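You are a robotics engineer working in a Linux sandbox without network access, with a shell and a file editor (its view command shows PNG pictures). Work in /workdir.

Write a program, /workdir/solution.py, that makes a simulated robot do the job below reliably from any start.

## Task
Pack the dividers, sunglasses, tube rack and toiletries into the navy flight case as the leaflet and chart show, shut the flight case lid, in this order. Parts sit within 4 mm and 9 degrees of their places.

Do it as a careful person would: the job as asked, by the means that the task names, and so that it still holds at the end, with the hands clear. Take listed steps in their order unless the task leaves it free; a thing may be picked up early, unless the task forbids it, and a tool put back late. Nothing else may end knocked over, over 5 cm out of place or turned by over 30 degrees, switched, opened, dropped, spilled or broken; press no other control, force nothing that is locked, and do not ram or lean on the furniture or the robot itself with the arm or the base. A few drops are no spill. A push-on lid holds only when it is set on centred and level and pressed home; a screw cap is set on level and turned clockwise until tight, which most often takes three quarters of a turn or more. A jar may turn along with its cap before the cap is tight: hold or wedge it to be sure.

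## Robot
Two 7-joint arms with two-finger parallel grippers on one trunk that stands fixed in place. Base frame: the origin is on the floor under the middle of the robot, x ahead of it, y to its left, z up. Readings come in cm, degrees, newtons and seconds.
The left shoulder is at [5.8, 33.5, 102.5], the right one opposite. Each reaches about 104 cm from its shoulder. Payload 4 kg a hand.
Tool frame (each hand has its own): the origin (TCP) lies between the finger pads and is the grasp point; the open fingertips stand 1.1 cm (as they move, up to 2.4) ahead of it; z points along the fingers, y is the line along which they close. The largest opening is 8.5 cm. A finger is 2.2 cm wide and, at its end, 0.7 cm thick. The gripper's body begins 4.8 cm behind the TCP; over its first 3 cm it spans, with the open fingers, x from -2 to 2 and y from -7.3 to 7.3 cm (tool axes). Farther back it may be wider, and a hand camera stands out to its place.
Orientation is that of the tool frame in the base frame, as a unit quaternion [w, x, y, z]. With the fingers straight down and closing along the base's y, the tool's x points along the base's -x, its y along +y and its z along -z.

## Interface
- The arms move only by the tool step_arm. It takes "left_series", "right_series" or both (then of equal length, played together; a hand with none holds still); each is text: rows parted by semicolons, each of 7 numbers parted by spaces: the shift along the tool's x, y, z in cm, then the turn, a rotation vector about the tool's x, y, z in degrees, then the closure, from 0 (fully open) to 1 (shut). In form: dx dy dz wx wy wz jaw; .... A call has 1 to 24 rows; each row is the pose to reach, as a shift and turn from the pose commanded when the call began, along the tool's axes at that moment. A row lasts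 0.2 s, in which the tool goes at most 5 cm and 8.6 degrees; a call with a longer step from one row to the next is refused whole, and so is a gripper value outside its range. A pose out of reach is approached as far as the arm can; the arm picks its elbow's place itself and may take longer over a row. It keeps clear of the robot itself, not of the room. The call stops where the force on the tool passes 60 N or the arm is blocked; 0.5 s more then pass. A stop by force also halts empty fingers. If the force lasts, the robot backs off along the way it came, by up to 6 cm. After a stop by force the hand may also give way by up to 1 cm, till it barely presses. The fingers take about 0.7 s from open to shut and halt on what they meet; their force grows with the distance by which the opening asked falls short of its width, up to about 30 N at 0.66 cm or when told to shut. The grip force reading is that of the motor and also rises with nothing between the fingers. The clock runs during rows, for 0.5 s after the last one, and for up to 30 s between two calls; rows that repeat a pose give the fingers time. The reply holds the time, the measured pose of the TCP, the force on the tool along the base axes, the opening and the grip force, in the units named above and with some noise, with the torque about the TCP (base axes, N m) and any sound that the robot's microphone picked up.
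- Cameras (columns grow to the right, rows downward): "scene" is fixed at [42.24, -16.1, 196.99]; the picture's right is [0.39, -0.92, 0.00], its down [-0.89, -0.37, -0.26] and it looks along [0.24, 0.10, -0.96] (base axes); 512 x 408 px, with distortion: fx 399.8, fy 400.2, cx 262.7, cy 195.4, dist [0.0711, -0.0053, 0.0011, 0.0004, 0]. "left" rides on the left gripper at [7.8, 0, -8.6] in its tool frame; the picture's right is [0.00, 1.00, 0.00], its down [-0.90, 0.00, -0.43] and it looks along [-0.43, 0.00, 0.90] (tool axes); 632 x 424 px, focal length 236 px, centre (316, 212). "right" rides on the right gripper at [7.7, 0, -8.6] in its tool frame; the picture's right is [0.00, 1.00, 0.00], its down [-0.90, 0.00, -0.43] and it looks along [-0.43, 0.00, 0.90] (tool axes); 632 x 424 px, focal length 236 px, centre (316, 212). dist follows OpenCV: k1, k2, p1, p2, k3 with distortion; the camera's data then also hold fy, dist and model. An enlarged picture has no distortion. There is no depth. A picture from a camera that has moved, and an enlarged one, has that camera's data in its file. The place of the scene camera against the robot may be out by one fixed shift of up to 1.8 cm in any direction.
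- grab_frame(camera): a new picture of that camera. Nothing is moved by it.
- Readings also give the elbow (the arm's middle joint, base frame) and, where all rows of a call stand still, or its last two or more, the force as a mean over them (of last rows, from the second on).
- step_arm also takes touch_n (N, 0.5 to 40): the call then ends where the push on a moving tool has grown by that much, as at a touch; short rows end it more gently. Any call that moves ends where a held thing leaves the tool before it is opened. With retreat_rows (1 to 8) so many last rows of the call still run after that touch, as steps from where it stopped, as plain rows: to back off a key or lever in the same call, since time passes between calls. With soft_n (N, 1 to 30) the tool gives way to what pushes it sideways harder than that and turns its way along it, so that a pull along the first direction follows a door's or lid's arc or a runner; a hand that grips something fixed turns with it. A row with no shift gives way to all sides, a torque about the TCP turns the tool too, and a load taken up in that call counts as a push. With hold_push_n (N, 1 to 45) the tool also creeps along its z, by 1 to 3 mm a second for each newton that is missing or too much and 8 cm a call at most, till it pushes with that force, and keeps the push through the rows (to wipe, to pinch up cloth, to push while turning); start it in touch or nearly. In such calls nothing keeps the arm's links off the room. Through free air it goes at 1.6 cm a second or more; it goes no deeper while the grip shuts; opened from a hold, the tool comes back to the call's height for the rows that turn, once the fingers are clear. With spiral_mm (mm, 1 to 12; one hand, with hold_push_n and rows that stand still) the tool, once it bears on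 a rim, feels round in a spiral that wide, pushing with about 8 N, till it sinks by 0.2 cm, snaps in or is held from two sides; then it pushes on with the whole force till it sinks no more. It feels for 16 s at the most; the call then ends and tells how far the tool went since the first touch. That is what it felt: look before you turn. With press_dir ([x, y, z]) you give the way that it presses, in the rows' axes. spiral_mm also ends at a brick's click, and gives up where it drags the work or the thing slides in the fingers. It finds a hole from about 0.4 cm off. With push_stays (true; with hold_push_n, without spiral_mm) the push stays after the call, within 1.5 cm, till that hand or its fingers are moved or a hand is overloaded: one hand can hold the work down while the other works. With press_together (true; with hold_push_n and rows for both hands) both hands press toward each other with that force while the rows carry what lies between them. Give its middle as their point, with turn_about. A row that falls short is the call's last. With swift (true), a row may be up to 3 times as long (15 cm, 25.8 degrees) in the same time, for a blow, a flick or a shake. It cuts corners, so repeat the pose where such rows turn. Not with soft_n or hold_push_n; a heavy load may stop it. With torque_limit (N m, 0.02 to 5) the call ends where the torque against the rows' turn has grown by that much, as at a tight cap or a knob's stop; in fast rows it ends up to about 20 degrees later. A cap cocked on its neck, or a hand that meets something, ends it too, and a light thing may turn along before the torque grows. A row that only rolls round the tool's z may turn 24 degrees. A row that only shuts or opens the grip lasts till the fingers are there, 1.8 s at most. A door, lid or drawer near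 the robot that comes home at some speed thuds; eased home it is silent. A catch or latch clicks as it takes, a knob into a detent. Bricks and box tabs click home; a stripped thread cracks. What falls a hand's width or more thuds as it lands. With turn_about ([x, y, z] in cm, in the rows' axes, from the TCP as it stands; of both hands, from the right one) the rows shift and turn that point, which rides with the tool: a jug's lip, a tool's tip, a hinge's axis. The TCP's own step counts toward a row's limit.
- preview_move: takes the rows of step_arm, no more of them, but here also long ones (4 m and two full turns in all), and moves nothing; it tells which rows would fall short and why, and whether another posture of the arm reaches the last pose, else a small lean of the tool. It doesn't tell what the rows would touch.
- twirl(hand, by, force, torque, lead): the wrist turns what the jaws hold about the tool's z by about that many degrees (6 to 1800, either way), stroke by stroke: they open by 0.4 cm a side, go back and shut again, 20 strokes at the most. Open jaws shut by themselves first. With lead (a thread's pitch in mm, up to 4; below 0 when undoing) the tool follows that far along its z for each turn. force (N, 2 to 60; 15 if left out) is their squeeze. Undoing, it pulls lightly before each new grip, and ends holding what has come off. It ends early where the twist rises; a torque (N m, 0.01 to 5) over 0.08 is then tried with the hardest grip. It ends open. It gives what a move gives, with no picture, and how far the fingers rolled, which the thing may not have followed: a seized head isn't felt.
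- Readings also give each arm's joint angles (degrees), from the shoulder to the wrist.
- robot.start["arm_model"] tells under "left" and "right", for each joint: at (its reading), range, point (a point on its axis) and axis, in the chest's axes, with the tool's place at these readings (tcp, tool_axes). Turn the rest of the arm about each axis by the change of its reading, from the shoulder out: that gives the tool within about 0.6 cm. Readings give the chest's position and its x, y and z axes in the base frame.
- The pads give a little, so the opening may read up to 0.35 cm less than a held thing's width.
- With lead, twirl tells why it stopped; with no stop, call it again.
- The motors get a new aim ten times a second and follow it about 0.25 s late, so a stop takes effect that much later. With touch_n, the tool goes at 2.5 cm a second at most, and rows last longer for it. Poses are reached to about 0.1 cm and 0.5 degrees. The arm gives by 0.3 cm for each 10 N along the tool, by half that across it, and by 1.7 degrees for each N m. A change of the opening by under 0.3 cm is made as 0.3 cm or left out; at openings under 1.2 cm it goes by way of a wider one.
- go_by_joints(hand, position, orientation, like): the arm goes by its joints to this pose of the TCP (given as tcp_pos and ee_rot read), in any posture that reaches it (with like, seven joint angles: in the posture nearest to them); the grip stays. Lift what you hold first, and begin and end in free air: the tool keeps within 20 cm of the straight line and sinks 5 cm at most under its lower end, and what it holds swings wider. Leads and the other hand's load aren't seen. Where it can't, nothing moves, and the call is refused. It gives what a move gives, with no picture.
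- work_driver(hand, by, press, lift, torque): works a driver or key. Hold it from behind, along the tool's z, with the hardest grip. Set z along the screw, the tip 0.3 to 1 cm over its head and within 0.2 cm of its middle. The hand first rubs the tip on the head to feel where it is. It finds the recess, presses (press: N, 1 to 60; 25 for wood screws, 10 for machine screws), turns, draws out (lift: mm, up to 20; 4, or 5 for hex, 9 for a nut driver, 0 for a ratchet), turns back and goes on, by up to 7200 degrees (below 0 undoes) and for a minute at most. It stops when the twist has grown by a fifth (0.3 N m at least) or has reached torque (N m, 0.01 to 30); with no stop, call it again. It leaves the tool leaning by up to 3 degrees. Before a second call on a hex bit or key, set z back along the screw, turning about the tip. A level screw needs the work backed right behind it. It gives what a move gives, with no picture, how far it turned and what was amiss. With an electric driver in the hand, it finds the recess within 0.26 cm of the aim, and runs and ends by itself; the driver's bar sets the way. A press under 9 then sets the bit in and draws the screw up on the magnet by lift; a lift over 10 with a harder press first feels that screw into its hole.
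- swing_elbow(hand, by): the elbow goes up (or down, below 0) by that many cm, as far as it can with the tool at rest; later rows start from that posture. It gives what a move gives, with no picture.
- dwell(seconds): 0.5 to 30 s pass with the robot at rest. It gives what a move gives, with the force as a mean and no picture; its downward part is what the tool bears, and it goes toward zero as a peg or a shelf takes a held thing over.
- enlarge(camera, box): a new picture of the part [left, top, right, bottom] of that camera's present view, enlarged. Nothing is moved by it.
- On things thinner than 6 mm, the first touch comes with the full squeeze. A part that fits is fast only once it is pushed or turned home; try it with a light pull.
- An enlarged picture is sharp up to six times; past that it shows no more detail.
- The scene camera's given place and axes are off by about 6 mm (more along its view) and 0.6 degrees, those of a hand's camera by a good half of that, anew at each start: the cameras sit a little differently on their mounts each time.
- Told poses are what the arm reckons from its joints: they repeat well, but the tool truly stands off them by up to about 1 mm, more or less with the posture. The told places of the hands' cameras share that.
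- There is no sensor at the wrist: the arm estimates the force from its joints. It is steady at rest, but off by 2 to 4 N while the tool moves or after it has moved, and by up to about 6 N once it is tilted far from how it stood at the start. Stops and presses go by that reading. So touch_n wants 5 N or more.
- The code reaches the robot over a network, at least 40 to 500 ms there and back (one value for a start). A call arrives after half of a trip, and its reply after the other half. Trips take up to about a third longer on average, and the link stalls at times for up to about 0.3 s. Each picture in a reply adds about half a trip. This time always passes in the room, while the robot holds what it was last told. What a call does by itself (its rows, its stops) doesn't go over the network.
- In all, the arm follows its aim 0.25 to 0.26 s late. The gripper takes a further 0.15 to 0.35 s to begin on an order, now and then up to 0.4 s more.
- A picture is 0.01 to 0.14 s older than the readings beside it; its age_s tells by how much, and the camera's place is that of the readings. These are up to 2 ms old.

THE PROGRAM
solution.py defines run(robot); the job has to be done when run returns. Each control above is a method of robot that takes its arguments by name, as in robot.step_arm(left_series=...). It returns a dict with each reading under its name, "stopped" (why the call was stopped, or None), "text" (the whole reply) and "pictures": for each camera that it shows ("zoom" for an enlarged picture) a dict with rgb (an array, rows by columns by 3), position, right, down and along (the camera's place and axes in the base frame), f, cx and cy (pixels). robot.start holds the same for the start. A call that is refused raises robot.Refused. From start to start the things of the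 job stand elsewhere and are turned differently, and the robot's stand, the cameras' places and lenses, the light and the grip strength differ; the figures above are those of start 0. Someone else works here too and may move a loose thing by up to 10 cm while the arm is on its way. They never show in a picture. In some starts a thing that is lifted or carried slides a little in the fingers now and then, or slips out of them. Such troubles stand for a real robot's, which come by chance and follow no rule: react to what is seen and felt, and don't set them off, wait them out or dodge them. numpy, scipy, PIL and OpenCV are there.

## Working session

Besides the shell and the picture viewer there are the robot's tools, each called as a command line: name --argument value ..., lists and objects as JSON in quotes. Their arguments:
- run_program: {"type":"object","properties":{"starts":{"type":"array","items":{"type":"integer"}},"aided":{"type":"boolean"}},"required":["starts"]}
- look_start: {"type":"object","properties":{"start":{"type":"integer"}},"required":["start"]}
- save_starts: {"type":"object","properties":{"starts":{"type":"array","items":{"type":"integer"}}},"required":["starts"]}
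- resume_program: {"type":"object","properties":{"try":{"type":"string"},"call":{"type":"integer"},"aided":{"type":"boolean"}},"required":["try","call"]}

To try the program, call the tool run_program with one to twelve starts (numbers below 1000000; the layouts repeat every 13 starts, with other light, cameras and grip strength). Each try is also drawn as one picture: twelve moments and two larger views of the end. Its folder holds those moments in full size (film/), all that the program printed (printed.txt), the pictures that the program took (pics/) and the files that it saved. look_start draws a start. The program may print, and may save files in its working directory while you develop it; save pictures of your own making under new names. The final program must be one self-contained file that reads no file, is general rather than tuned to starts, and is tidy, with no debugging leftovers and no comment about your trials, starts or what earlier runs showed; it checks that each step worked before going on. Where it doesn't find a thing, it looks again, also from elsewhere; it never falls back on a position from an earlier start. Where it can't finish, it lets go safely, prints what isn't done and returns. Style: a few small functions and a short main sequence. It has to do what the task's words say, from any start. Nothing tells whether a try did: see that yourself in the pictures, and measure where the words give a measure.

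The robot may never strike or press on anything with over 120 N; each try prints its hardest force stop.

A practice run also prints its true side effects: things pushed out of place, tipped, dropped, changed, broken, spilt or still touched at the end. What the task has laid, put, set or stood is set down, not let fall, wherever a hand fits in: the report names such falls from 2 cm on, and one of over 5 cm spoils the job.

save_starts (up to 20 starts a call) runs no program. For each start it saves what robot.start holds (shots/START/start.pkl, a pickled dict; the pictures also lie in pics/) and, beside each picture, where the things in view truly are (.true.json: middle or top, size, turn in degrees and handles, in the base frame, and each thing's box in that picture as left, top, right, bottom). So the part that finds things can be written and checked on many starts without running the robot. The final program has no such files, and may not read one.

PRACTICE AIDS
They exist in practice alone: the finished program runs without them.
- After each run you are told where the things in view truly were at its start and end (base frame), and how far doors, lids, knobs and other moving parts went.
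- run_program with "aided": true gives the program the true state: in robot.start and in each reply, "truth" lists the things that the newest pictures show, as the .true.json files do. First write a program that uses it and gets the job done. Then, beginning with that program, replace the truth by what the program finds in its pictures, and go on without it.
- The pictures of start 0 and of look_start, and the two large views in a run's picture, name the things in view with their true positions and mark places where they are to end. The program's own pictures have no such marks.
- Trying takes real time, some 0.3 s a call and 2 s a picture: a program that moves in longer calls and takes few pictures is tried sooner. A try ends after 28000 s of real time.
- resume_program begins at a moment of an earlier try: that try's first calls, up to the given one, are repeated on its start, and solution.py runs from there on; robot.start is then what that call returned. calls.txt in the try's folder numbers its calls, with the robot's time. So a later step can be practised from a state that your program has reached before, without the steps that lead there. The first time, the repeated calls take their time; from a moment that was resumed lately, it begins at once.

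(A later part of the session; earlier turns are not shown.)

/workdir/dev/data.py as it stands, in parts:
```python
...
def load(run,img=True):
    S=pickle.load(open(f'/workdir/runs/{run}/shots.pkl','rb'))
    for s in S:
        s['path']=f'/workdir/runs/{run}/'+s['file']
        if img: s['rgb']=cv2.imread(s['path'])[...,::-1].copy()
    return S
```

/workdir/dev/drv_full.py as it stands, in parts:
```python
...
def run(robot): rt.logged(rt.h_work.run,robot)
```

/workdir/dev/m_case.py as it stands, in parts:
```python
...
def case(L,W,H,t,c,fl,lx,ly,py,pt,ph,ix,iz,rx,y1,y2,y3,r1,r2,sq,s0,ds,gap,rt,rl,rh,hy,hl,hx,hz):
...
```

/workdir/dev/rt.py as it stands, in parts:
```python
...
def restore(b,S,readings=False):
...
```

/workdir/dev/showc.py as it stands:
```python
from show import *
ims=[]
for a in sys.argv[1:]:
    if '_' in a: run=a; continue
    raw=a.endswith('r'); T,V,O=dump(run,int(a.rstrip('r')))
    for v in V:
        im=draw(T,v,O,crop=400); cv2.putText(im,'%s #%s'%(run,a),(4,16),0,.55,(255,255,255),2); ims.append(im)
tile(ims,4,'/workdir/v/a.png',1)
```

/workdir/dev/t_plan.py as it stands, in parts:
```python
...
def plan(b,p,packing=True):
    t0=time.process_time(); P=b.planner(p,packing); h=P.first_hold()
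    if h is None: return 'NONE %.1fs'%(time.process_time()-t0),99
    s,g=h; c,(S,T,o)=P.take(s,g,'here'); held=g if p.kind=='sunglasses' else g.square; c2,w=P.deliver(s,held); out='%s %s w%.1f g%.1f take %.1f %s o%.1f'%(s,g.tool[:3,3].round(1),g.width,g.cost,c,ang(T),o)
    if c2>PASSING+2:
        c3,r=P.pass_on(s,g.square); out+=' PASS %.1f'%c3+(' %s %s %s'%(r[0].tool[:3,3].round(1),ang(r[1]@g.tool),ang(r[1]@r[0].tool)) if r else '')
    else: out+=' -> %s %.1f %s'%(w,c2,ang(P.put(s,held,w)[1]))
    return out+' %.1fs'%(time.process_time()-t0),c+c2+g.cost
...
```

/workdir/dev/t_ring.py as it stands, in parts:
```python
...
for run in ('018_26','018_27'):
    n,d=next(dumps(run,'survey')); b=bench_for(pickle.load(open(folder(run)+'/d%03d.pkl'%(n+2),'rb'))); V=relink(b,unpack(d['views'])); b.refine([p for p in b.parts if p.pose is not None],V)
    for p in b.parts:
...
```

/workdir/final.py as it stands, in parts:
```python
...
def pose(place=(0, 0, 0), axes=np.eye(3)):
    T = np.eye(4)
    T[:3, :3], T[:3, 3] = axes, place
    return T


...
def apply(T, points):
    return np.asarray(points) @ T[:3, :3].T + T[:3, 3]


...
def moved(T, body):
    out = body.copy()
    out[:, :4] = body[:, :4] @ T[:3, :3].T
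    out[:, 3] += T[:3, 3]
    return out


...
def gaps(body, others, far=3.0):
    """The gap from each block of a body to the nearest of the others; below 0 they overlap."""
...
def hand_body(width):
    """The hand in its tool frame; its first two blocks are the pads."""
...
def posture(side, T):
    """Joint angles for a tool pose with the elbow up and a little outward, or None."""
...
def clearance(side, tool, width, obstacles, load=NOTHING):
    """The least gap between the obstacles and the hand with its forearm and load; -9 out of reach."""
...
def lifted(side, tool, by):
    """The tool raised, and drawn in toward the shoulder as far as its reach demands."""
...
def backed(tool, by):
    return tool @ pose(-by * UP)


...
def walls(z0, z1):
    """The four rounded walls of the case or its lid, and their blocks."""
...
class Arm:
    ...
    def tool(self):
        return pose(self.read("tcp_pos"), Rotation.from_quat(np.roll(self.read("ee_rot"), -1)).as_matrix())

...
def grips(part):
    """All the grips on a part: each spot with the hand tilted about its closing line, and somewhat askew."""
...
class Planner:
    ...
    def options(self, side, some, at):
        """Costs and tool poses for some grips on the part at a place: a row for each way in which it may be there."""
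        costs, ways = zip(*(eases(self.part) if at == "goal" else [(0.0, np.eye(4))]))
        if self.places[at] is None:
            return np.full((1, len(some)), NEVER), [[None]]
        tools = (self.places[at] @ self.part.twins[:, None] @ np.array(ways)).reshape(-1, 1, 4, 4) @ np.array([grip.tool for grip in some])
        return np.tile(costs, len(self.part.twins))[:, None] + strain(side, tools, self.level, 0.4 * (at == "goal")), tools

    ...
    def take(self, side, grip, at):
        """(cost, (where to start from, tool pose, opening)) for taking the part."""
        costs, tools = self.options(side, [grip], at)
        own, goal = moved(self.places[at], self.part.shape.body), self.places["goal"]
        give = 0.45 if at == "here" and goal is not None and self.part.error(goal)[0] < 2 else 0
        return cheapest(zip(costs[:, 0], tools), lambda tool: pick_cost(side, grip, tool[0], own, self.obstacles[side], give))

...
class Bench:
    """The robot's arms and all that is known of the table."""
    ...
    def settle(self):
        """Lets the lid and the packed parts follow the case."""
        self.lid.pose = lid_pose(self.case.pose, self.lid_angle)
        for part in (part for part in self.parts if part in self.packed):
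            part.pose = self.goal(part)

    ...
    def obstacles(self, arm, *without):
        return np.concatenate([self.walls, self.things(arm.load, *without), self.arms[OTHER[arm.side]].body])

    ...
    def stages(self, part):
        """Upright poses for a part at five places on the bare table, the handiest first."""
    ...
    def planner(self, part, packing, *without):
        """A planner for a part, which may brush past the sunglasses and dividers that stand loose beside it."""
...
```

```bash
cd /workdir; cut -c1-190 runs/020_start38/log.txt | sed -n 1,135p
```

```text
refine 0.64 [67.94 -5.01 73.98]
lid 0.49 99.7 #2@163
  found yellow sunglasses 0 0.67 [87.55 27.57 75.35] [-0.04  1.   -0.04]
refine 0.64 [67.95 -5.01 73.94]
missing []
divider left at [66.22 18.68 76.07] grip [-0.66  0.    3.4 ] 1.1 0.0 t24 h100 r101 cost 0.89 3.4
  confirm 0.74 [0.03 1.43] #3@219
  gripped 2.04 of 1.1 29.4 [-1.3  2.1  2. ]
  measure [0.63] hold [ -0.47  -0.07  -0.14   0.87 -13.81  -0.29] #4@229
  put t38 h-91 r-90 ease -0.0 gap -0.15 reach 69.7
   holder 0.11 370.18 [ 0.3  -0.11 -0.   -0.26] #5@248
Looking again: the place for the divider is not where it was.
   stop stopped in row 10 (left hand): the force on the tool changed by as much as was asked; the commanded pose now l
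   stop stopped in row 7 (left hand): the force on the tool changed by as much as was asked; the commanded pose now li
refine 0.27 [68.82 -6.3  73.6 ]
refine 0.47 [68.8  -6.58 73.97]
lid 0.48 99.24 #7@418
  review divider 0.07 363.91 
  review divider 0.08 321.62 
  review white sunglasses 0.13 725.14 
  review green sunglasses 0.04 960.97 
  review yellow sunglasses 0.13 826.0 
  found divider 1 0.66 [57.8  21.99 76.42] [ 0.19  0.94 -0.3 ]
  found divider 1 0.63 [52.63 24.83 74.97] [ 0.    0.96 -0.29]
  found yellow sunglasses 1 0.67 [86.68 20.23 74.99] [0.   1.   0.02]
  found green sunglasses 1 0.61 [62.49 31.44 74.98] [-0.    1.    0.01]
  found white sunglasses 1 0.61 [77.22 25.17 75.04] [-0.  1. -0.]
missing []
divider right at [61.84 41.84 77.15] grip [4.1 0.  3.5] 1.1 0.8 t43 h75 r-80 cost 0.83 4.6
  confirm 0.74 [0.78 6.78] #8@461
divider right at [61.88 41.12 76.85] grip [4.1 0.  3.5] 1.1 0.8 t38 h70 r-81 cost 1.61 2.1
  confirm 0.75 [0.05 0.28] #9@468
  gripped 1.08 of 1.1 29.4 [ 0.6 -2.5  1.7]
  measure [0.68] hold [ 0.11 -0.05  0.03  0.05  0.3  -0.13] #10@478
  put t45 h83 r-96 ease -0.0 gap 0.08 reach 66.9
  measure [0.69 0.52] hold [ 0.08 -0.03 -0.02 -1.09  0.5   1.84] #11@486
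  measure [0.72 0.47] hold [-0.4   0.04 -0.12 -0.37 -6.6  -0.01] #12@488
  CAUGHT [ 0.13 -0.32  4.1   7.68 -0.73  0.44]
  measure [0.68] hold [-0.04 -0.02  0.03  0.61 -0.19 -0.53] #13@492
  put t39 h82 r-94 ease -0.0 gap 0.46 reach 66.76
  measure [0.69 0.54] hold [-0.02  0.03 -0.01 -0.37 -0.13  0.25] #14@497
  measure [0.7 0.5] hold [-0.31 -0.01 -0.14 -0.09 -5.79  0.16] #15@499
   stop stopped in row 10 (right hand): the force on the tool changed by as much as was asked; the commanded pose now 
   stop stopped in row 14 (right hand): the force on the tool changed by as much as was asked; the commanded pose now 
  down [ 0.04 -0.1   2.52] [-0.9 -2.1  4.2]
  CAUGHT [ 0.04 -0.1   2.32  0.08 -0.09 -0.04]
  measure [0.73] hold [ -1.01  -0.02  -0.53   1.16 -17.81  -0.59] #16@512
  put t15 h81 r-95 ease 0.0 gap 0.96 reach 70.84
  measure [0.7  0.59] hold [-0.    0.04 -0.06 -0.57 -0.25  0.  ] #17@517
  measure [0.69 0.56] hold [ 0.02 -0.   -0.04  0.   -0.06 -0.  ] #18@520
   stop stopped in row 3 (right hand): the force on the tool changed by as much as was asked; the commanded pose now l
   stop stopped in row 6 (right hand): the force on the tool changed by as much as was asked; the commanded pose now l
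   stop stopped in row 11 (right hand): the force on the tool changed by as much as was asked; the commanded pose now 
  down [ 0.21 -0.28  3.71] [-0.1 -3.2  3.4]
  CAUGHT [ 0.21 -0.28  3.51  0.97 -0.02  0.  ]
  measure [0.72] hold [-0.25  0.02 -0.19 -0.19 -5.15 -0.08] #19@532
  put t9 h75 r-96 ease -0.0 gap 0.94 reach 71.81
  measure [0.74 0.62] hold [-0.   -0.   -0.03 -0.08  0.12  0.08] #20@537
  measure [0.68 0.58] hold [ 0.03 -0.   -0.02  0.01 -0.12  0.03] #21@539
   stop stopped in row 12 (right hand): the force on the tool changed by as much as was asked; the commanded pose now 
   stop stopped in row 9 (right hand): the force on the tool changed by as much as was asked; the commanded pose now l
   stop stopped in row 10 (right hand): the force on the tool changed by as much as was asked; the commanded pose now 
  down [ 0.31 -0.04  3.73] [-0.7 -3.2  4.2]
  CAUGHT [ 0.31 -0.04  3.53  0.65 -0.12  0.14]
  measure [0.74] hold [-0.21 -0.   -0.22  0.13 -5.09  0.02] #22@554
  put t5 h48 r-95 ease 0.0 gap 0.97 reach 72.07
  measure [0.74 0.62] hold [-0.01  0.01 -0.06 -0.26 -0.16  0.05] #23@558
  measure [0.71 0.6 ] hold [-0.02  0.02 -0.07 -0.23 -0.94 -0.27] #24@561
   stop stopped in row 24 (right hand): the force on the tool changed by as much as was asked; the commanded pose now 
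   stop stopped in row 7 (right hand): the force on the tool changed by as much as was asked; the commanded pose now l
   stop stopped in row 8 (right hand): the force on the tool changed by as much as was asked; the commanded pose now l
  down [0.21 0.03 3.74] [-1.1 -2.3  4.7]
  CAUGHT [ 0.21  0.03  3.54  0.68 -0.27  0.12]
  measure [0.75] hold [-0.21 -0.02 -0.33  0.21 -6.75  0.39] #25@578
  put t3 h163 r135 stage [ 52.72 -18.99  77.71] gap 1.2 reach 50.76
  measure [0.84] hold [ 0.17 -0.06  0.44  1.27  5.64 -0.01] #26@600
  measure [0.59] hold [ 0.   -0.   -0.    0.23  0.06 -0.08] #27@603
   stop stopped in row 22 (right hand): the force on the tool changed by as much as was asked; the commanded pose now 
   stop stopped in row 3 (right hand): the force on the tool changed by as much as was asked; the commanded pose now l
  down [-0.25  0.19  0.28] [-0.3 -1.9  2.6]
  confirm 0.61 [0.04 0.32] #28@617
divider right at [ 54.19 -20.6   75.58] grip [-0.66  0.    3.4 ] 1.1 0.0 t25 h-44 r-45 cost 0.62 3.4
  confirm 0.65 [0.07 0.14] #29@636
  gripped 1.08 of 1.1 29.9 [ 0.8 -0.2  1.8]
  measure [0.76] hold [-0.01 -0.07  0.04  0.16 -0.18  0.29] #30@646
  put t25 h83 r84 ease -0.0 gap 0.5 reach 70.26
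  measure [0.84 0.59] hold [-0.01 -0.06  0.13  1.01 -0.07  0.43] #31@664
  measure [0.73 0.57] hold [ 0.01 -0.02 -0.03  0.43  0.14  0.12] #32@666
  down [-0.   -0.01  0.23] [-3.2 -2.6  5.9]
  measure [0.74 0.59] hold [-0.04  0.02 -0.01 -0.19  0.04 -0.18] #33@675
  confirm 0.81 [0.1  0.43] #34@681
  is off by [0.11 0.48]
divider left at [57.8  21.99 76.42] grip [-0.2  -1.96  1.5 ] 3.0 1.0 t17 h-28 r71 cost 0.67 4.5
  confirm 0.17 [0.63 8.66] #35@714
Looking again: the divider is not where it was.
refine 0.55 [68.79 -6.51 74.01]
lid 0.48 99.64 #37@875
  review divider 0.74 446.12 [0.09 0.27]
  review divider 0.03 473.63 
  review divider 0.09 274.41 
  review white sunglasses 0.09 986.55 
  found divider 1 0.65 [51.25 25.76 74.6 ] [-0.   -1.   -0.01]
  found divider 1 0.58 [56.4  24.71 75.57] [-0.08 -0.99 -0.15]
  found white sunglasses 2 0.5 [75.53 27.25 75.06] [0. 1. 0.]
missing []
divider left at [51.25 25.76 74.6 ] grip [0.   1.97 1.5 ] 3.0 1.0 t0 h-75 r-131 cost 2.84 3.6
  confirm 0.61 [0.07 1.07] #38@917
   way round 0.61 0.61 [  0.   179.99]
  gripped 3.0 of 3.0 30.0 [-0.7  1.6  1.8]
  measure [0.76] hold [-0.04 -0.03  0.02 -0.73 -0.21 -0.3 ] #39@927
  hand over [3.22 0.   3.93] 1.1 t59 h-89 r0 t30 h105 r4
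  measure [0.79] hold [-0.    0.02  0.07 -2.15 -0.23 -0.06] #40@936
  measure [0.76] hold [-0.   -0.   -0.04  1.06  0.07  0.03] #41@951
  gripped 1.12 of 1.1 30.0 [ 0.5 -3.4  2.4]
  measure [0.74] hold [-0.08 -0.09 -0.06  0.6   0.17 -0.01] #42@973
  put t8 h88 r-96 ease 0.0 gap 0.94 reach 69.83
  measure [0.68 0.65] hold [ 0.    0.06 -0.07 -1.16 -0.13  0.17] #43@983
  measure [0.73 0.64] hold [ 0.01  0.03 -0.02 -0.68 -0.29 -0.04] #44@986
   stop stopped in row 23 (right hand): the force on the tool changed by as much as was asked; the commanded pose now 
   stop stopped in row 7 (right hand): the force on the tool changed by as much as was asked; the commanded pose now l
  down [-0.02  0.08  1.3 ] [1.2 1.9 3.3]
  CAUGHT [-0.02  0.08  1.1   0.35  0.08 -0.07]
   search 0.31 0.71 [ -0.57  -0.01  -0.9    0.05 -16.24   0.21]
  measure [0.7] hold [ -0.57  -0.01  -0.91  -0.05 -16.25   0.2 ] #45@1001
  put t8 h79 r84 ease 0.0 gap 0.81 reach 72.04
  measure [0.71 0.49] hold [ 0.09 -0.09 -0.1   1.75 -0.16  0.28] #46@1016
  measure [0.7  0.48] hold [ 0.03 -0.01  0.01  0.33  0.2  -0.03] #47@1018
   stop stopped in row 12 (right hand): the force on the tool changed by as much as was asked; the commanded pose now 
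   stop stopped in row 6 (right hand): the force on the tool changed by as much as was asked; the commanded pose now l
   stop stopped in row 9 (right hand): the force on the tool changed by as much as was asked; the commanded pose now l
  down [0.17 0.11 4.1 ] [ 0.4 -1.7  0.6]
  CAUGHT [ 0.17  0.11  3.9   0.59 -0.38  0.2 ]
  measure [0.71] hold [ 0.05  0.02  0.13 -0.24  2.4  -0.1 ] #48@1033
  put t6 h61 r84 ease 0.0 gap 0.87 reach 71.8
  measure [0.71 0.51] hold [-0.01 -0.01 -0.03  0.11 -0.26  0.08] #49@1037
```

```bash
cd /workdir/dev; export OMP_NUM_THREADS=1 OPENBLAS_NUM_THREADS=1; python showc.py 020_38 3 4 5 2>&1 | tail -3; ls /workdir/runs/020_start38/film | head -20; grep -n "" /workdir/runs/020_start38/calls.txt | sed -n 120,160p | cut -c1-200
```

```text
00_0s.png
01_78s.png
02_132s.png
03_315s.png
04_614s.png
05_843s.png
06_1184s.png
07_1484s.png
08_2027s.png
09_2769s.png
10_3072s.png
11_3583s.png
120:120 248.9 s enlarge
121:121 249.3 s enlarge
122:122 251.3 s go_by_joints
123:123 254.1 s go_by_joints
124:124 255.9 s dwell
125:125 258.7 s step_arm
126:126 259.7 s step_arm
127:127 261.9 s step_arm
128:128 263.3 s step_arm
129:129 265.1 s step_arm
130:130 266.5 s step_arm
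131:131 269.2 s go_by_joints
132:132 271.8 s go_by_joints
133:133 273.6 s dwell
134:134 275.0 s step_arm
135:135 278.6 s go_by_joints
136:136 282.1 s go_by_joints
137:137 285.6 s go_by_joints
138:138 289.4 s go_by_joints
139:139 291.2 s dwell
140:140 291.4 s enlarge
141:141 291.9 s enlarge
142:142 292.4 s enlarge
143:143 292.8 s enlarge
144:144 295.8 s go_by_joints
145:145 297.6 s dwell
146:146 297.9 s enlarge
147:147 298.3 s enlarge
148:148 298.8 s enlarge
149:149 299.3 s enlarge
150:150 303.3 s go_by_joints
151:151 307.2 s go_by_joints
152:152 309.1 s dwell
153:153 309.5 s enlarge
154:154 309.9 s enlarge
155:155 310.3 s enlarge
156:156 310.8 s enlarge
157:157 314.6 s go_by_joints
158:158 318.2 s go_by_joints
159:159 320.1 s dwell
160:160 320.4 s enlarge
```

View /workdir/v/a.png

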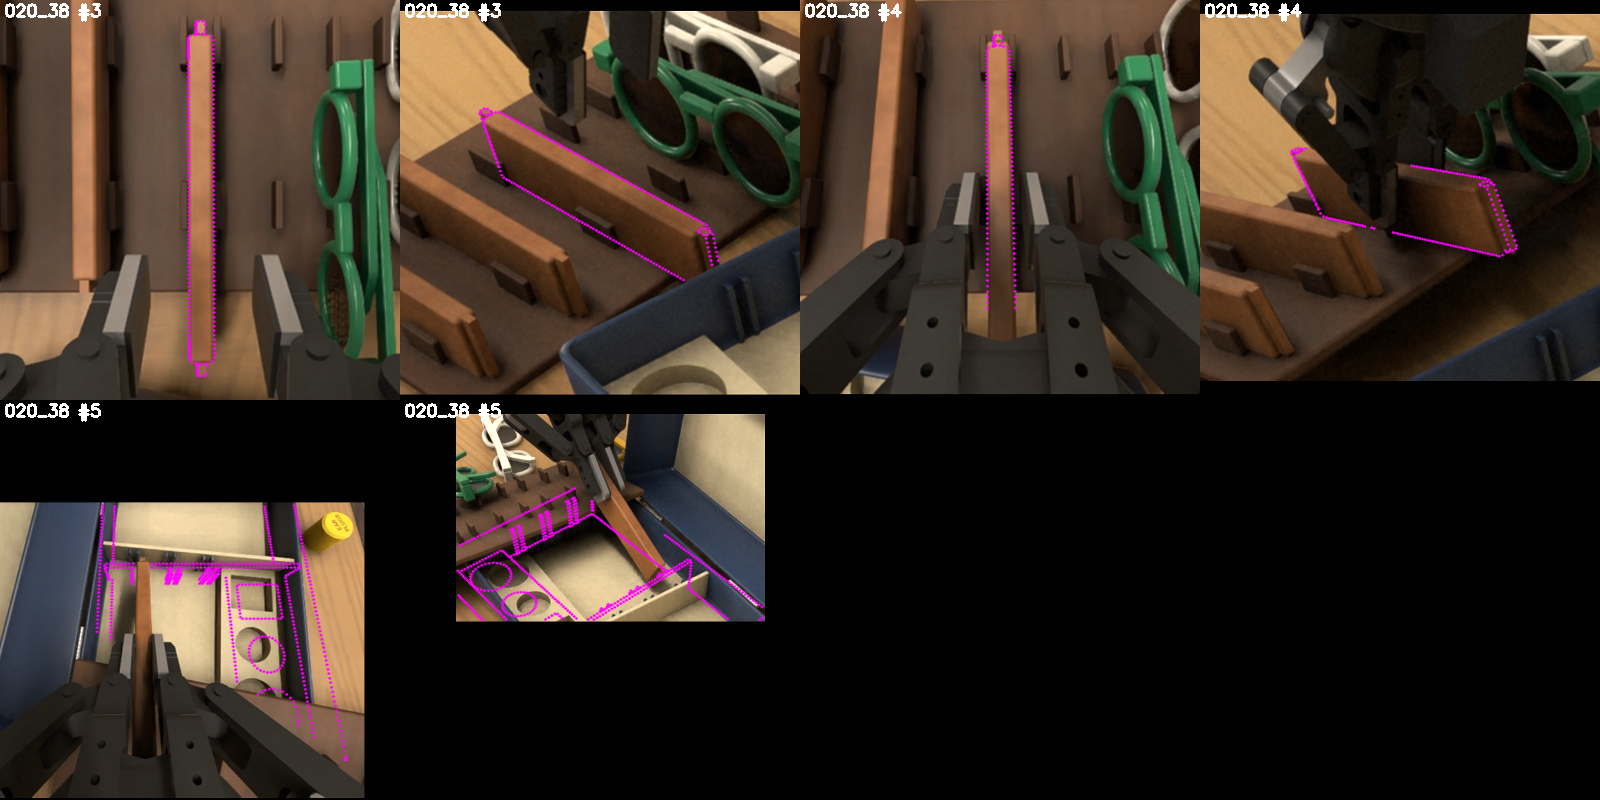

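```bash
cd /workdir; grep -n "foot cream" runs/020_start36/log.txt | head -8 | cut -c1-200; L=$(grep -n "^foot cream" runs/020_start36/log.txt | head -1 | cut -d: -f1); sed -n "$L,+32p" runs/020_start36/log.txt | grep -v "review" | cut -c1-170; echo ======; grep -v "review\|  measure\|   stop" runs/020_start42/log.txt | sed -n 18,75p | cut -c1-170
```

```text
114:foot cream right at [ 66.46 -48.73  78.27] grip [-0.22  0.    8.63] 1.2 0.0 t7 h-143 r-140 cost 0.03 4.7
120:Looking again: the foot cream slipped out of the fingers.
132:  review foot cream 0.1 358.83 
133:  found foot cream 1 0.76 [ 76.64 -24.92  74.9 ] [ 0.19  0.97 -0.12]
135:Looking again: no hand gets at the foot cream.
148:Looking again: no hand gets at the foot cream.
161:Looking again: no hand gets at the foot cream.
174:Looking again: no hand gets at the foot cream.
foot cream right at [ 66.46 -48.73  78.27] grip [-0.22  0.    8.63] 1.2 0.0 t7 h-143 r-140 cost 0.03 4.7
  confirm 0.63 [0.17 0.55] #62@650
  gripped 1.33 of 1.2 38.6 [-0.9 -2.1  2.2]
  measure [0.51] hold [ 0.01 -0.05  0.1   0.21  0.22  0.47] #63@658
  put t7 h88 r90 ease 0.0 gap 1.16 reach 69.18
   stop stopped (right hand): the held thing left the tool; the commanded pose is now the measured one
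Looking again: the foot cream slipped out of the fingers.
refine 0.62 [68.08 -0.02 73.87]
lid 0.52 99.28 #65@796
  found foot cream 1 0.76 [ 76.64 -24.92  74.9 ] [ 0.19  0.97 -0.12]
missing []
Looking again: no hand gets at the foot cream.
refine 0.65 [68.05 -0.03 73.87]
lid 0.44 99.96 #67@923
======
  confirm 0.71 [0.09 0.77] #14@261
  is off by [0.06 0.17]
divider left at [65.08 29.48 75.87] grip [0.   0.   3.55] 1.1 0.0 t0 h-3 r87 cost 0.73 2.1
  confirm 0.68 [0.09 0.54] #15@276
  gripped 1.08 of 1.1 25.7 [1.7 0.8 0.6]
  put t1 h175 r-89 ease -0.0 gap 0.47 reach 68.04
  down [-0.03 -0.05  0.13] [-0.5  1.6  1.6]
  confirm 0.7 [0.02 1.6 ] #20@311
  is off by [0.12 0.25]
white sunglasses left at [75.4  29.06 76.89] grip [ 0.   -0.34  5.3 ] 2.05 1.5 t12 h-1 r-92 cost 0.47 3.5
  confirm 0.67 [0.12 0.15] #21@320
  gripped 2.24 of 2.05 26.0 [-1.1  1.1  0.3]
  put t8 h3 r-89 ease 1.2 gap 0.56 reach 71.27
Looking again: the white sunglasses slipped out of the fingers.
refine 0.63 [68.1  -0.01 73.69]
lid 0.51 99.37 #24@461
missing ['white sunglasses']
lid to 56.0 left 38 1.12
  gripped 4.4 of 4.3 25.6 [-0.9  3.4  0.8]
  lid end [-0.09  0.09  0.04 -0.11 -0.03 -0.06] [-1.7  5.1  3.7]
lid 0.57 55.13 #25@540
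Looking again: the white sunglasses is not to be seen.
refine 0.61 [68.14 -0.02 73.67]
lid 0.38 54.94 #27@659
missing ['white sunglasses']
Looking again: the white sunglasses is not to be seen.
refine 0.61 [68.13 -0.05 73.69]
lid 0.47 55.05 #29@811
  found white sunglasses 1 0.69 [77.14 23.   75.84] [-0.1  -0.91  0.39]
missing []
white sunglasses left at [77.14 23.   75.84] grip [-3.81 -1.59  2.81] 5.0 4.21 t16 h-69 r56 cost 1.84 8.5
  confirm 0.65 [0.15 1.54] #30@838
   way round 0.65 0.65 [0.01 0.04]
  gripped 5.32 of 5.0 26.0 [-1.4  1.4 -1.4]
  hand over [ 0.65 -0.02  5.19] 2.05 t45 h-119 r-31 t38 h46 r166
  gripped 2.08 of 2.05 25.7 [ 1.  -0.8  0.6]
  put t25 h179 r0 stage [ 62.01 -20.88  79.  ] gap 2.3 reach 70.28
  down [ 0.08 -0.    0.4 ] [-0.4 -1.2  2.5]
  confirm 0.67 [0.14 0.16] #37@920
   way round 0.67 0.67 [0.   0.03]
lid to 100.0 left 38 1.12
  gripped 4.4 of 4.3 25.2 [-2.4  4.1 -0.3]
  lid end [-0.15 -0.15 -0.01  0.14  0.2  -0.67] [-6.   3.2 -1.6]
lid 0.41 99.3 #38@982
white sunglasses left at [ 61.18 -20.75  76.42] grip [-3.62 -0.18  6.01] 2.05 2.35 t17 h19 r178 cost 0.4 4.3
  confirm 0.76 [0.12 0.92] #39@997
   way round 0.76 0.76 [0.02 0.04]
  gripped 1.64 of 2.05 25.8 [-1.1  1.6  2.5]
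  put t17 h-72 r89 ease 0.4 gap 0.44 reach 68.86
   holder 0.65 272.17 [ 0.56 -0.06  0.01 -0.86] 
  down [ 0.01 -0.04 -0.06] [-0.6  2.  -0.2]
  confirm 0.62 [0.56 0.33] #44@1038
  is off by [0.26 0.19]
green sunglasses left at [70.35 29.3  76.85] grip [-0.42 -0.02  5.27] 2.05 0.0 t16 h-88 r-92 cost 0.11 4.3
  confirm 0.68 [0.12 0.23] #45@1058
  gripped 2.04 of 2.05 26.1 [1.  1.6 0.1]
  put t16 h-95 r-90 ease 0.4 gap -0.12 reach 70.88
  down [ 0.   -0.02  0.29] [-1.4  1.3  3.2]
```

```bash
cd /workdir; grep -v "review\|  measure\|   stop" runs/020_start42/log.txt | sed -n 76,105p | cut -c1-170; cat dev/t_why.py | head -40; cat dev/t_plan.py; cat dev/sv.py | head -30; sed -n 1,60p dev/off.py
```

```text
  confirm 0.69 [0.81 1.33] #50@1086
  is off by [0.13 1.52]
yellow sunglasses left at [85.36 26.49 75.42] grip [ 3.03 -0.75 -0.55] 0.6 1.0 t60 h26 r111 cost 2.59 1.6
  confirm 0.48 [0.32 0.84] #51@1122
  gripped 0.6 of 0.6 24.5 [-2.   1.3 -0.9]
  hand over [-2.55 -0.02  5.94] 2.05 t68 h-89 r89 t65 h90 r90
  gripped 2.08 of 2.05 25.8 [-1.1 -0.8  1.4]
  put t24 h88 r-90 ease 1.2 gap 0.5 reach 69.06
  down [ 0.01 -0.05 -0.01] [ 0.7  0.8 -1. ]
  confirm 0.65 [1.34 2.69] #59@1222
  is off by [0.32 0.9 ]
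lid to 56.0 left 38 1.12
  gripped 4.4 of 4.3 25.7 [-3.9  3.  -0.4]
  lid end [-0.05  0.12  0.09 -0.04 -0.03  0.27] [-0.7  5.2  2.2]
lid 0.53 55.77 #60@1289
Looking again: no hand gets at the tube rack.
refine 0.6 [68.62 -0.08 73.7 ]
lid 0.44 55.45 #62@1408
missing []
Looking again: no hand gets at the tube rack.
refine 0.6 [68.62 -0.08 73.67]
lid 0.45 55.63 #64@1533
missing []
Looking again: no hand gets at the tube rack.
refine 0.62 [68.64 -0.09 73.68]
lid 0.45 55.58 #66@1657
missing []
Looking again: no hand gets at the tube rack.
refine 0.63 [68.62 -0.08 73.71]
lid 0.39 55.58 #68@1780
from t_plan import *
def why(k,i,lid=100,n=6):
    b=Bench(R); preload(b,k); b.lid_angle=lid
    b.packed=b.parts[:i]; b.settle(); p=b.parts[i]; P=b.planner(p,True)
    print(k,p.name,apply(p.pose,p.shape.centre),'x',p.pose[:3,0],'y',p.pose[:3,1],'z',p.pose[:3,2],'case',b.case.pose[:3,3],'spots',np.array(b.spots(p))[:,:2].round().tolist())
    names={'table':b.walls[:1],'high':b.walls[1:2],'tray':b.walls[2:],'boards':b.boards,'case':b.case.body,'lid':b.lid.body,**{q.name+str(j):q.body for j,q in enumerate(b.parts) if q is not p}}
    res=[]
    for s in SIDES:
        C,T=P.options(s,P.grips,'here')
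        for a,j in np.argwhere(C<NEVER):
            g=P.grips[j]; t=T[a,j]; c=clearance(s,t,g.width,P.obstacles[s]); res.append((c,s,g,t))
    print(' reachable',len(res),'posture',sum(r[0]>-9 for r in res),'clear',sum(r[0]>.1 for r in res))
    for c,s,g,t in sorted(res,key=lambda r:-min(r[0],1)+.05*r[2].cost)[:n]:
        o=round(g.width+.9,1); hands=np.concatenate([moved(backed(t,k),hand_body(o)) for k in (0,2,4.5,7)])
        print('  ',s,g.tool[:3,3],g.width,'%.1f'%g.cost,ang(t),'c %.2f'%c,'lift',posture(s,lifted(s,t,3)) is not None,'off %.1f'%clearance(s,backed(t,7),o,P.obstacles[s]),'own %.2f'%gaps(hands,p.body).min(),min((round(float(gaps(hands,B).min()),2),n) for n,B in names.items() if len(B)),'take %.1f'%P.take(s,g,'here')[0])
    return b,p,P
if __name__=='__main__':
    why(3,5); why(3,6,56); why(6,3); why(12,10)
from rt import *
class R:
    start={**{s+'_tcp_pos':[46,32*v,102] for s,v in SIDES.items()},**{s+'_ee_rot':[0,0,1,0] for s in SIDES},'time':0}
def plan(b,p,packing=True):
    t0=time.process_time(); P=b.planner(p,packing); h=P.first_hold()
    if h is None: return 'NONE %.1fs'%(time.process_time()-t0),99
    s,g=h; c,(S,T,o)=P.take(s,g,'here'); held=g if p.kind=='sunglasses' else g.square; c2,w=P.deliver(s,held); out='%s %s w%.1f g%.1f take %.1f %s o%.1f'%(s,g.tool[:3,3].round(1),g.width,g.cost,c,ang(T),o)
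    if c2>PASSING+2:
        c3,r=P.pass_on(s,g.square); out+=' PASS %.1f'%c3+(' %s %s %s'%(r[0].tool[:3,3].round(1),ang(r[1]@g.tool),ang(r[1]@r[0].tool)) if r else '')
    else: out+=' -> %s %.1f %s'%(w,c2,ang(P.put(s,held,w)[1]))
    return out+' %.1fs'%(time.process_time()-t0),c+c2+g.cost
if __name__=='__main__':
  for k in map(int,sys.argv[2:]):
    b=Bench(R); preload(b,k); t0=time.process_time()
    for p in b.parts:
        out,c=plan(b,p)
        if c>float(sys.argv[1]): print(k,p.name,out,flush=True)
        if c==99: b.lid_angle=LID_AJAR; b.settle(); print('   ajar',plan(b,p,False)[0]); b.lid_angle=100
        b.packed.append(p); b.settle()
    print(k,'total %.0fs'%(time.process_time()-t0))
from show import *
import g_bench
from g_bench import *
class R: start={**{s+"_tcp_pos":[46,32*v,102] for s,v in SIDES.items()},**{s+"_ee_rot":[0,0,1,0] for s in SIDES},"time":0}
def surveyed(k):
    run='011_8' if k==8 else '012_%d'%k
    V=unpack(pickle.load(open(folder(run)+'/survey001.pkl','rb')))
    b=Bench(R)
    for v in V: b.arms[v.side].mount=v.mount
    f='/workdir/dev/cache/case%d.pkl'%k
    if os.path.exists(f):
        b.case.pose,ms,st=pickle.load(open(f,'rb')); b.level=b.case.pose[2,3]; b.settle()
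        for s in ms: b.arms[s].mount.pose=ms[s]
        for v,p in zip(V,st): v.stand.pose=p
    else:
        b.find_case(V); pickle.dump((b.case.pose,{s:a.mount.pose for s,a in b.arms.items()},[v.stand.pose for v in V]),open(f,'wb'))
    return b,V
import os
def solved(k):
    b,V=surveyed(k); b.case.pose,ms,st,P,b.boards,b.walls,b.bare=pickle.load(open('/workdir/dev/cache/all%d.pkl'%k,'rb')); b.level=b.case.pose[2,3]; b.settle()
    for s in ms: b.arms[s].mount.pose=ms[s]
    for v,p in zip(V,st): v.stand.pose=p
    for p,T in zip(b.parts,P): p.pose=T
    return b,V
"""offline helpers"""
from viz import *; from truth import *; sys.path.insert(0,'/workdir/src')
from f_plan import *
NONE=np.zeros((0,5,3))
def views_of(run):
    S=load(run); M={s:Placed(CAMERA.copy()) for s in SIDES}; V=[]
    for s in S:
        r=s['reading'];sd=s['side']
        if s['name']=='full':
            w=round(r[sd+'_width'],2); st=Placed(pose(r[sd+'_tcp_pos'],rot_of(r[sd+'_ee_rot']))); st.width=w; st.told=st.pose
            cam=pose(s['position'],Rot.from_matrix(np.stack([s['right'],s['down'],s['along']],1)).as_matrix()); st.toldcam=cam
        v=View(s,st,M[sd],moved(st.pose,hand_body(w)[:12])); v.name=s['name']; v.side=sd; v.raw=s['rgb']; V.append(v)
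    for sd in SIDES: M[sd].wood=wood_shade([v for v in V if v.side==sd and v.name=='tile'])
    return V,M
def draw(things,v,others=NONE,k=1,crop=None):
    im=np.clip(v.raw[...,::-1]*1.25,0,255).astype(np.uint8); o=np.zeros(2)
    if crop:
        t=things[0]; c,z=v.project(apply(t.pose,t.shape.centre)); h=max(8,int(t.shape.radius*1.2*v.f/z)); o=np.round(c-h); k=crop/2/h
        im=cv2.warpAffine(im,np.array([[k,0,-k*o[0]+k/2-.5],[0,k,-k*o[1]+k/2-.5]]),(crop,crop),flags=cv2.INTER_CUBIC)
    elif k!=1: im=cv2.resize(im,None,fx=k,fy=k,interpolation=cv2.INTER_CUBIC)
    for t in things:
        i,_=showing(t,v,np.concatenate([others]+[x.body for x in things if x is not t])); q,_=v.project(apply(t.pose,t.shape.points[i]))
        for p in (q-o)*k-.5: cv2.circle(im,(int(p[0]*16),int(p[1]*16)),12,(255,0,255),-1,cv2.LINE_AA,4)
    return im

SH={'divider':divider_shape(),'white':sunglasses_shape('white',.8),'green':sunglasses_shape('green',.98),'yellow':sunglasses_shape('yellow',.665),'rack':rack_shape(),
 'sun':tube_shape('orange','white',8.7),'night':tube_shape('purple','plum',8.1),'foot':tube_shape('leaf','moss',8.7),'face':tube_shape('pink','white',8.1),
 'gel':bottle_shape('blue','white',2.14,5.8,.9,7.4),'perfume':bottle_shape('black','gold',1.61,4.5,1.2,7.2),'lip':bottle_shape('red','red',1.44,3.5,1.2,6.4),'eye':bottle_shape('white','teal',1.5,4.12,.78,6.),
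 'mint':pot_shape('steel','mint',2.,2.6),'ear':pot_shape('yellow','yellow',1.6,3.),'plug':plug_shape(),'case':case_shape(),'lid':lid_shape()}
def true_pose(t):
    R=turn('z',t['yaw']+(90 if t['short']=='rack' else 0)); return pose(np.array(t['centre'])-[0,0,t['size'][2]/2],R)
def eul(T): return np.r_[T[:3,3],Rot.from_matrix(T[:3,:3]).as_euler('xyz',degrees=True)]
def load_gt(k):
    g=pickle.load(open('/workdir/dev/gt.pkl','rb'))[k]; V,M=views_of(RUNS[k])
    for s in M: M[s].pose=g['mounts'][s]
    for v,p in zip(V,g['stands']): v.stand.pose=p
    P=[]
    for n,T in g['parts']: p=Placed(T,SH[n]); p.name=n; P.append(p)
    C=Placed(g['case'],SH['case']); L=Placed(lid_pose(C.pose,100),SH['lid']); C.name='case'; L.name='lid'
    return V,M,P,C,L
def labels(things,v):
    H,W=v.rgb.shape[:2]; lab=np.full((H,W),-1); own=np.full((H,W),-1); Z=np.full((H,W),500.); eye=v.camera[:3,3]
    for n,t in enumerate(things):
        e=apply(inv(t.pose),eye); f=list(t.shape.firsts)+[len(t.shape.planes)]
        for j,(col,cor) in enumerate(t.shape.pieces):
            q,z=v.project(apply(t.pose,cor))
            if z.min()<1: continue
            lo=np.maximum(q.min(0),0).astype(int); hi=np.minimum(q.max(0)+1,[W,H]).astype(int)
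            if (hi<=lo).any(): continue
            x,y=np.meshgrid(np.arange(lo[0],hi[0]),np.arange(lo[1],hi[1])); x,y=x.ravel(),y.ravel(); r=v.rays(np.c_[x,y]+.5)@t.pose[:3,:3]
            pl=t.shape.planes[f[j]:f[j+1]]; den=r@pl[:,:3].T; tt=-(pl[:,:3]@e+pl[:,3])/(den+1e-12)
            a=np.where(den<0,tt,-1).max(1); b=np.where(den>0,tt,1e4).min(1); hit=a<b
            a=a-(.25 if col=='lens' else .08 if col=='mint' else 0); hit&=a<Z[y,x]
            Z[y[hit],x[hit]]=a[hit]; lab[y[hit],x[hit]]=COLOURS.index(col or 'lining'); own[y[hit],x[hit]]=n
    x,y=np.meshgrid(np.arange(0,W,4),np.arange(0,H,4)); h=first_hit(eye,v.rays(np.c_[x.ravel(),y.ravel()]+2.),v.hands,.3).reshape(x.shape)<100
    h=cv2.resize(h.astype(np.uint8),(W,H),interpolation=0)>0; lab[h]=-2; own[h]=-2
    return lab,own
```

```bash
cd /workdir/dev; export OMP_NUM_THREADS=1 OPENBLAS_NUM_THREADS=1; cat > t_why.py <<'E'
from t_plan import *
def at(run,n):
    import glob
    d=pickle.load(open(glob.glob('/workdir/runs/'+run.replace('_','_start'))[0]+'/d%03d.pkl'%n,'rb')); b=Bench(R); restore(b,d['state']); b.dump=d; return b
def named(b,name): return next(p for p in b.to_pack if name in p.name)
def why(b,p,packing=True,n=6):
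    P=b.planner(p,packing)
    print(p.name,apply(p.pose,p.shape.centre),'x',p.pose[:3,0],'y',p.pose[:3,1],'z',p.pose[:3,2],'case',b.case.pose[:3,3],'lid',round(b.lid_angle),'stages',np.unique([T[:2,3].round() for T in b.stages(p)],axis=0).tolist())
    names={'table':b.walls[:1],'high':b.walls[1:2],'tray':b.walls[2:],'boards':b.boards,'case':b.case.body,'lid':b.lid.body,**{q.name+str(j):q.body for j,q in enumerate(b.parts) if q is not p and q.pose is not None}}
    res=[]
    for s in SIDES:
        C,T=P.options(s,P.grips,'here')
        for a,j in np.argwhere(C<NEVER):
            g=P.grips[j]; t=T[a,j]; c=clearance(s,t,g.width,P.obstacles[s]); res.append((c,s,g,t))
    print(' reachable',len(res),'posture',sum(r[0]>-9 for r in res),'clear',sum(r[0]>.1 for r in res))
    for c,s,g,t in sorted(res,key=lambda r:-min(r[0],1)+.05*r[2].cost)[:n]:
        o=round(g.width+.9,1); hands=np.concatenate([moved(backed(t,k),hand_body(o)) for k in (0,2,4.5,7)])
        print('  ',s,g.tool[:3,3],g.width,'%.1f'%g.cost,ang(t),'c %.2f'%c,'lift',posture(s,lifted(s,t,3)) is not None,'off %.1f'%clearance(s,backed(t,7),o,P.obstacles[s]),'own %.2f'%gaps(hands,p.body).min(),min((round(float(gaps(hands,B).min()),2),n) for n,B in names.items() if len(B)),'take %.1f'%P.take(s,g,'here')[0],'goal %.1f'%P.put(s,g.square,'goal')[0],'stage %.1f'%min([P.put(s,g.square,k)[0] for k in range(P.stages)],default=99))
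    print(' plan',plan(b,p,packing)[0])
    return P
E
cat > t_x.py <<'E'
from t_why import *
b=at('020_36',68); why(b,named(b,'foot'))
b=at('020_42',63); why(b,named(b,'rack'),False)
b.lid_angle=100; b.settle(); why(b,named(b,'rack'),False)
E
python t_x.py
```

```text
foot cream [ 76.62 -24.92  74.89] x [-0.31  0.93  0.19] y [ 0.17 -0.14  0.98] z [ 0.94  0.33 -0.11] case [68.05 -0.03 73.87] lid 100 stages [[64.0, 44.0], [67.0, -32.0], [68.0, -22.0], [77.0, -23.0], [85.0, -23.0]]
 reachable 24 posture 21 clear 0
   right [-0.   -1.42  0.68] 2.4 2.5 t17 h56 r15 c -0.08 lift True off 2.3 own 0.45 (-0.1, 'table') take inf goal inf stage inf
   right [-0.   -0.52 -0.22] 2.4 2.5 t63 h23 r-2 c -0.34 lift True off 1.0 own 0.45 (-0.39, 'table') take inf goal inf stage inf
   right [-0.   -1.07  0.13] 2.4 2.5 t39 h31 r9 c -0.34 lift True off 2.3 own 0.45 (-0.37, 'table') take inf goal inf stage inf
   right [0.   1.07 0.13] 2.4 3.3 t39 h31 r-170 c -0.34 lift True off 2.3 own 0.45 (-0.37, 'table') take inf goal inf stage inf
   right [-0.   -1.39  4.59] 2.9 1.0 t17 h56 r15 c -0.58 lift True off 2.3 own 0.15 (-0.58, 'table') take inf goal inf stage inf
   right [-0.   -0.51  3.71] 2.9 1.0 t63 h23 r-2 c -0.83 lift True off 1.1 own 0.27 (-0.88, 'table') take inf goal inf stage inf
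 plan NONE 0.0s
tube rack [94.68 -3.16 75.77] x [-0.77  0.64 -0.  ] y [-0.64 -0.77 -0.01] z [-0.01 -0.    1.  ] case [68.62 -0.08 73.7 ] lid 55 stages [[64.0, 52.0], [72.0, 51.0], [76.0, -52.0], [84.0, -51.0], [98.0, 0.0]]
 reachable 15 posture 15 clear 0
   right [-0.   -1.12  3.98] 4.0 2.0 t55 h50 r50 c 0.04 lift True off -1.2 own 0.36 (-1.16, 'lid') take inf goal inf stage 1.2
   right [0.   1.24 3.78] 4.0 2.0 t65 h50 r-129 c -1.87 lift True off -2.1 own 0.38 (-2.08, 'lid') take inf goal inf stage inf
   right [-0.   -1.24  3.78] 4.0 2.0 t65 h50 r50 c -1.87 lift True off -2.1 own 0.38 (-2.08, 'lid') take inf goal inf stage 1.7
   right [-0.   -1.32  3.55] 4.0 2.0 t75 h50 r51 c -2.04 lift True off -3.0 own 0.44 (-3.0, 'lid') take inf goal inf stage 3.7
   right [0.   1.12 3.98] 4.0 2.0 t55 h50 r-129 c -2.20 lift True off -1.2 own 0.36 (-2.2, 'lid') take inf goal inf stage 1.2
   left [-1.49  0.    3.4 ] 0.72 0.0 t75 h-39 r-41 c -4.52 lift True off -4.5 own 0.21 (-4.93, 'lid') take inf goal inf stage 4.5
 plan NONE 0.0s
tube rack [94.68 -3.16 75.77] x [-0.77  0.64 -0.  ] y [-0.64 -0.77 -0.01] z [-0.01 -0.    1.  ] case [68.62 -0.08 73.7 ] lid 100 stages [[64.0, 52.0], [72.0, 51.0], [76.0, -52.0], [84.0, -51.0], [98.0, 0.0]]
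 reachable 15 posture 15 clear 0
   left [-1.49  0.    3.9 ] 0.72 0.4 t75 h-39 r-41 c -3.09 lift True off -3.2 own 0.44 (-4.25, 'lid') take inf goal inf stage 2.5
   left [-1.49  0.    3.4 ] 0.72 0.0 t75 h-39 r-41 c -3.18 lift True off -3.3 own 0.21 (-4.16, 'lid') take inf goal inf stage 4.5
   left [1.4  0.   4.15] 0.72 0.4 t65 h-39 r139 c -3.35 lift True off -3.7 own 0.44 (-4.25, 'lid') take inf goal inf stage inf
   left [-1.4   0.    4.15] 0.72 0.4 t65 h-39 r-40 c -3.35 lift True off -3.7 own 0.44 (-4.25, 'lid') take inf goal inf stage 1.7
   left [1.4  0.   3.65] 0.72 0.0 t65 h-39 r139 c -3.44 lift True off -3.7 own 0.12 (-4.16, 'lid') take inf goal inf stage inf
   left [-1.4   0.    3.65] 0.72 0.0 t65 h-39 r-40 c -3.44 lift True off -3.7 own 0.12 (-4.16, 'lid') take inf goal inf stage 1.7
 plan NONE 0.0s
```

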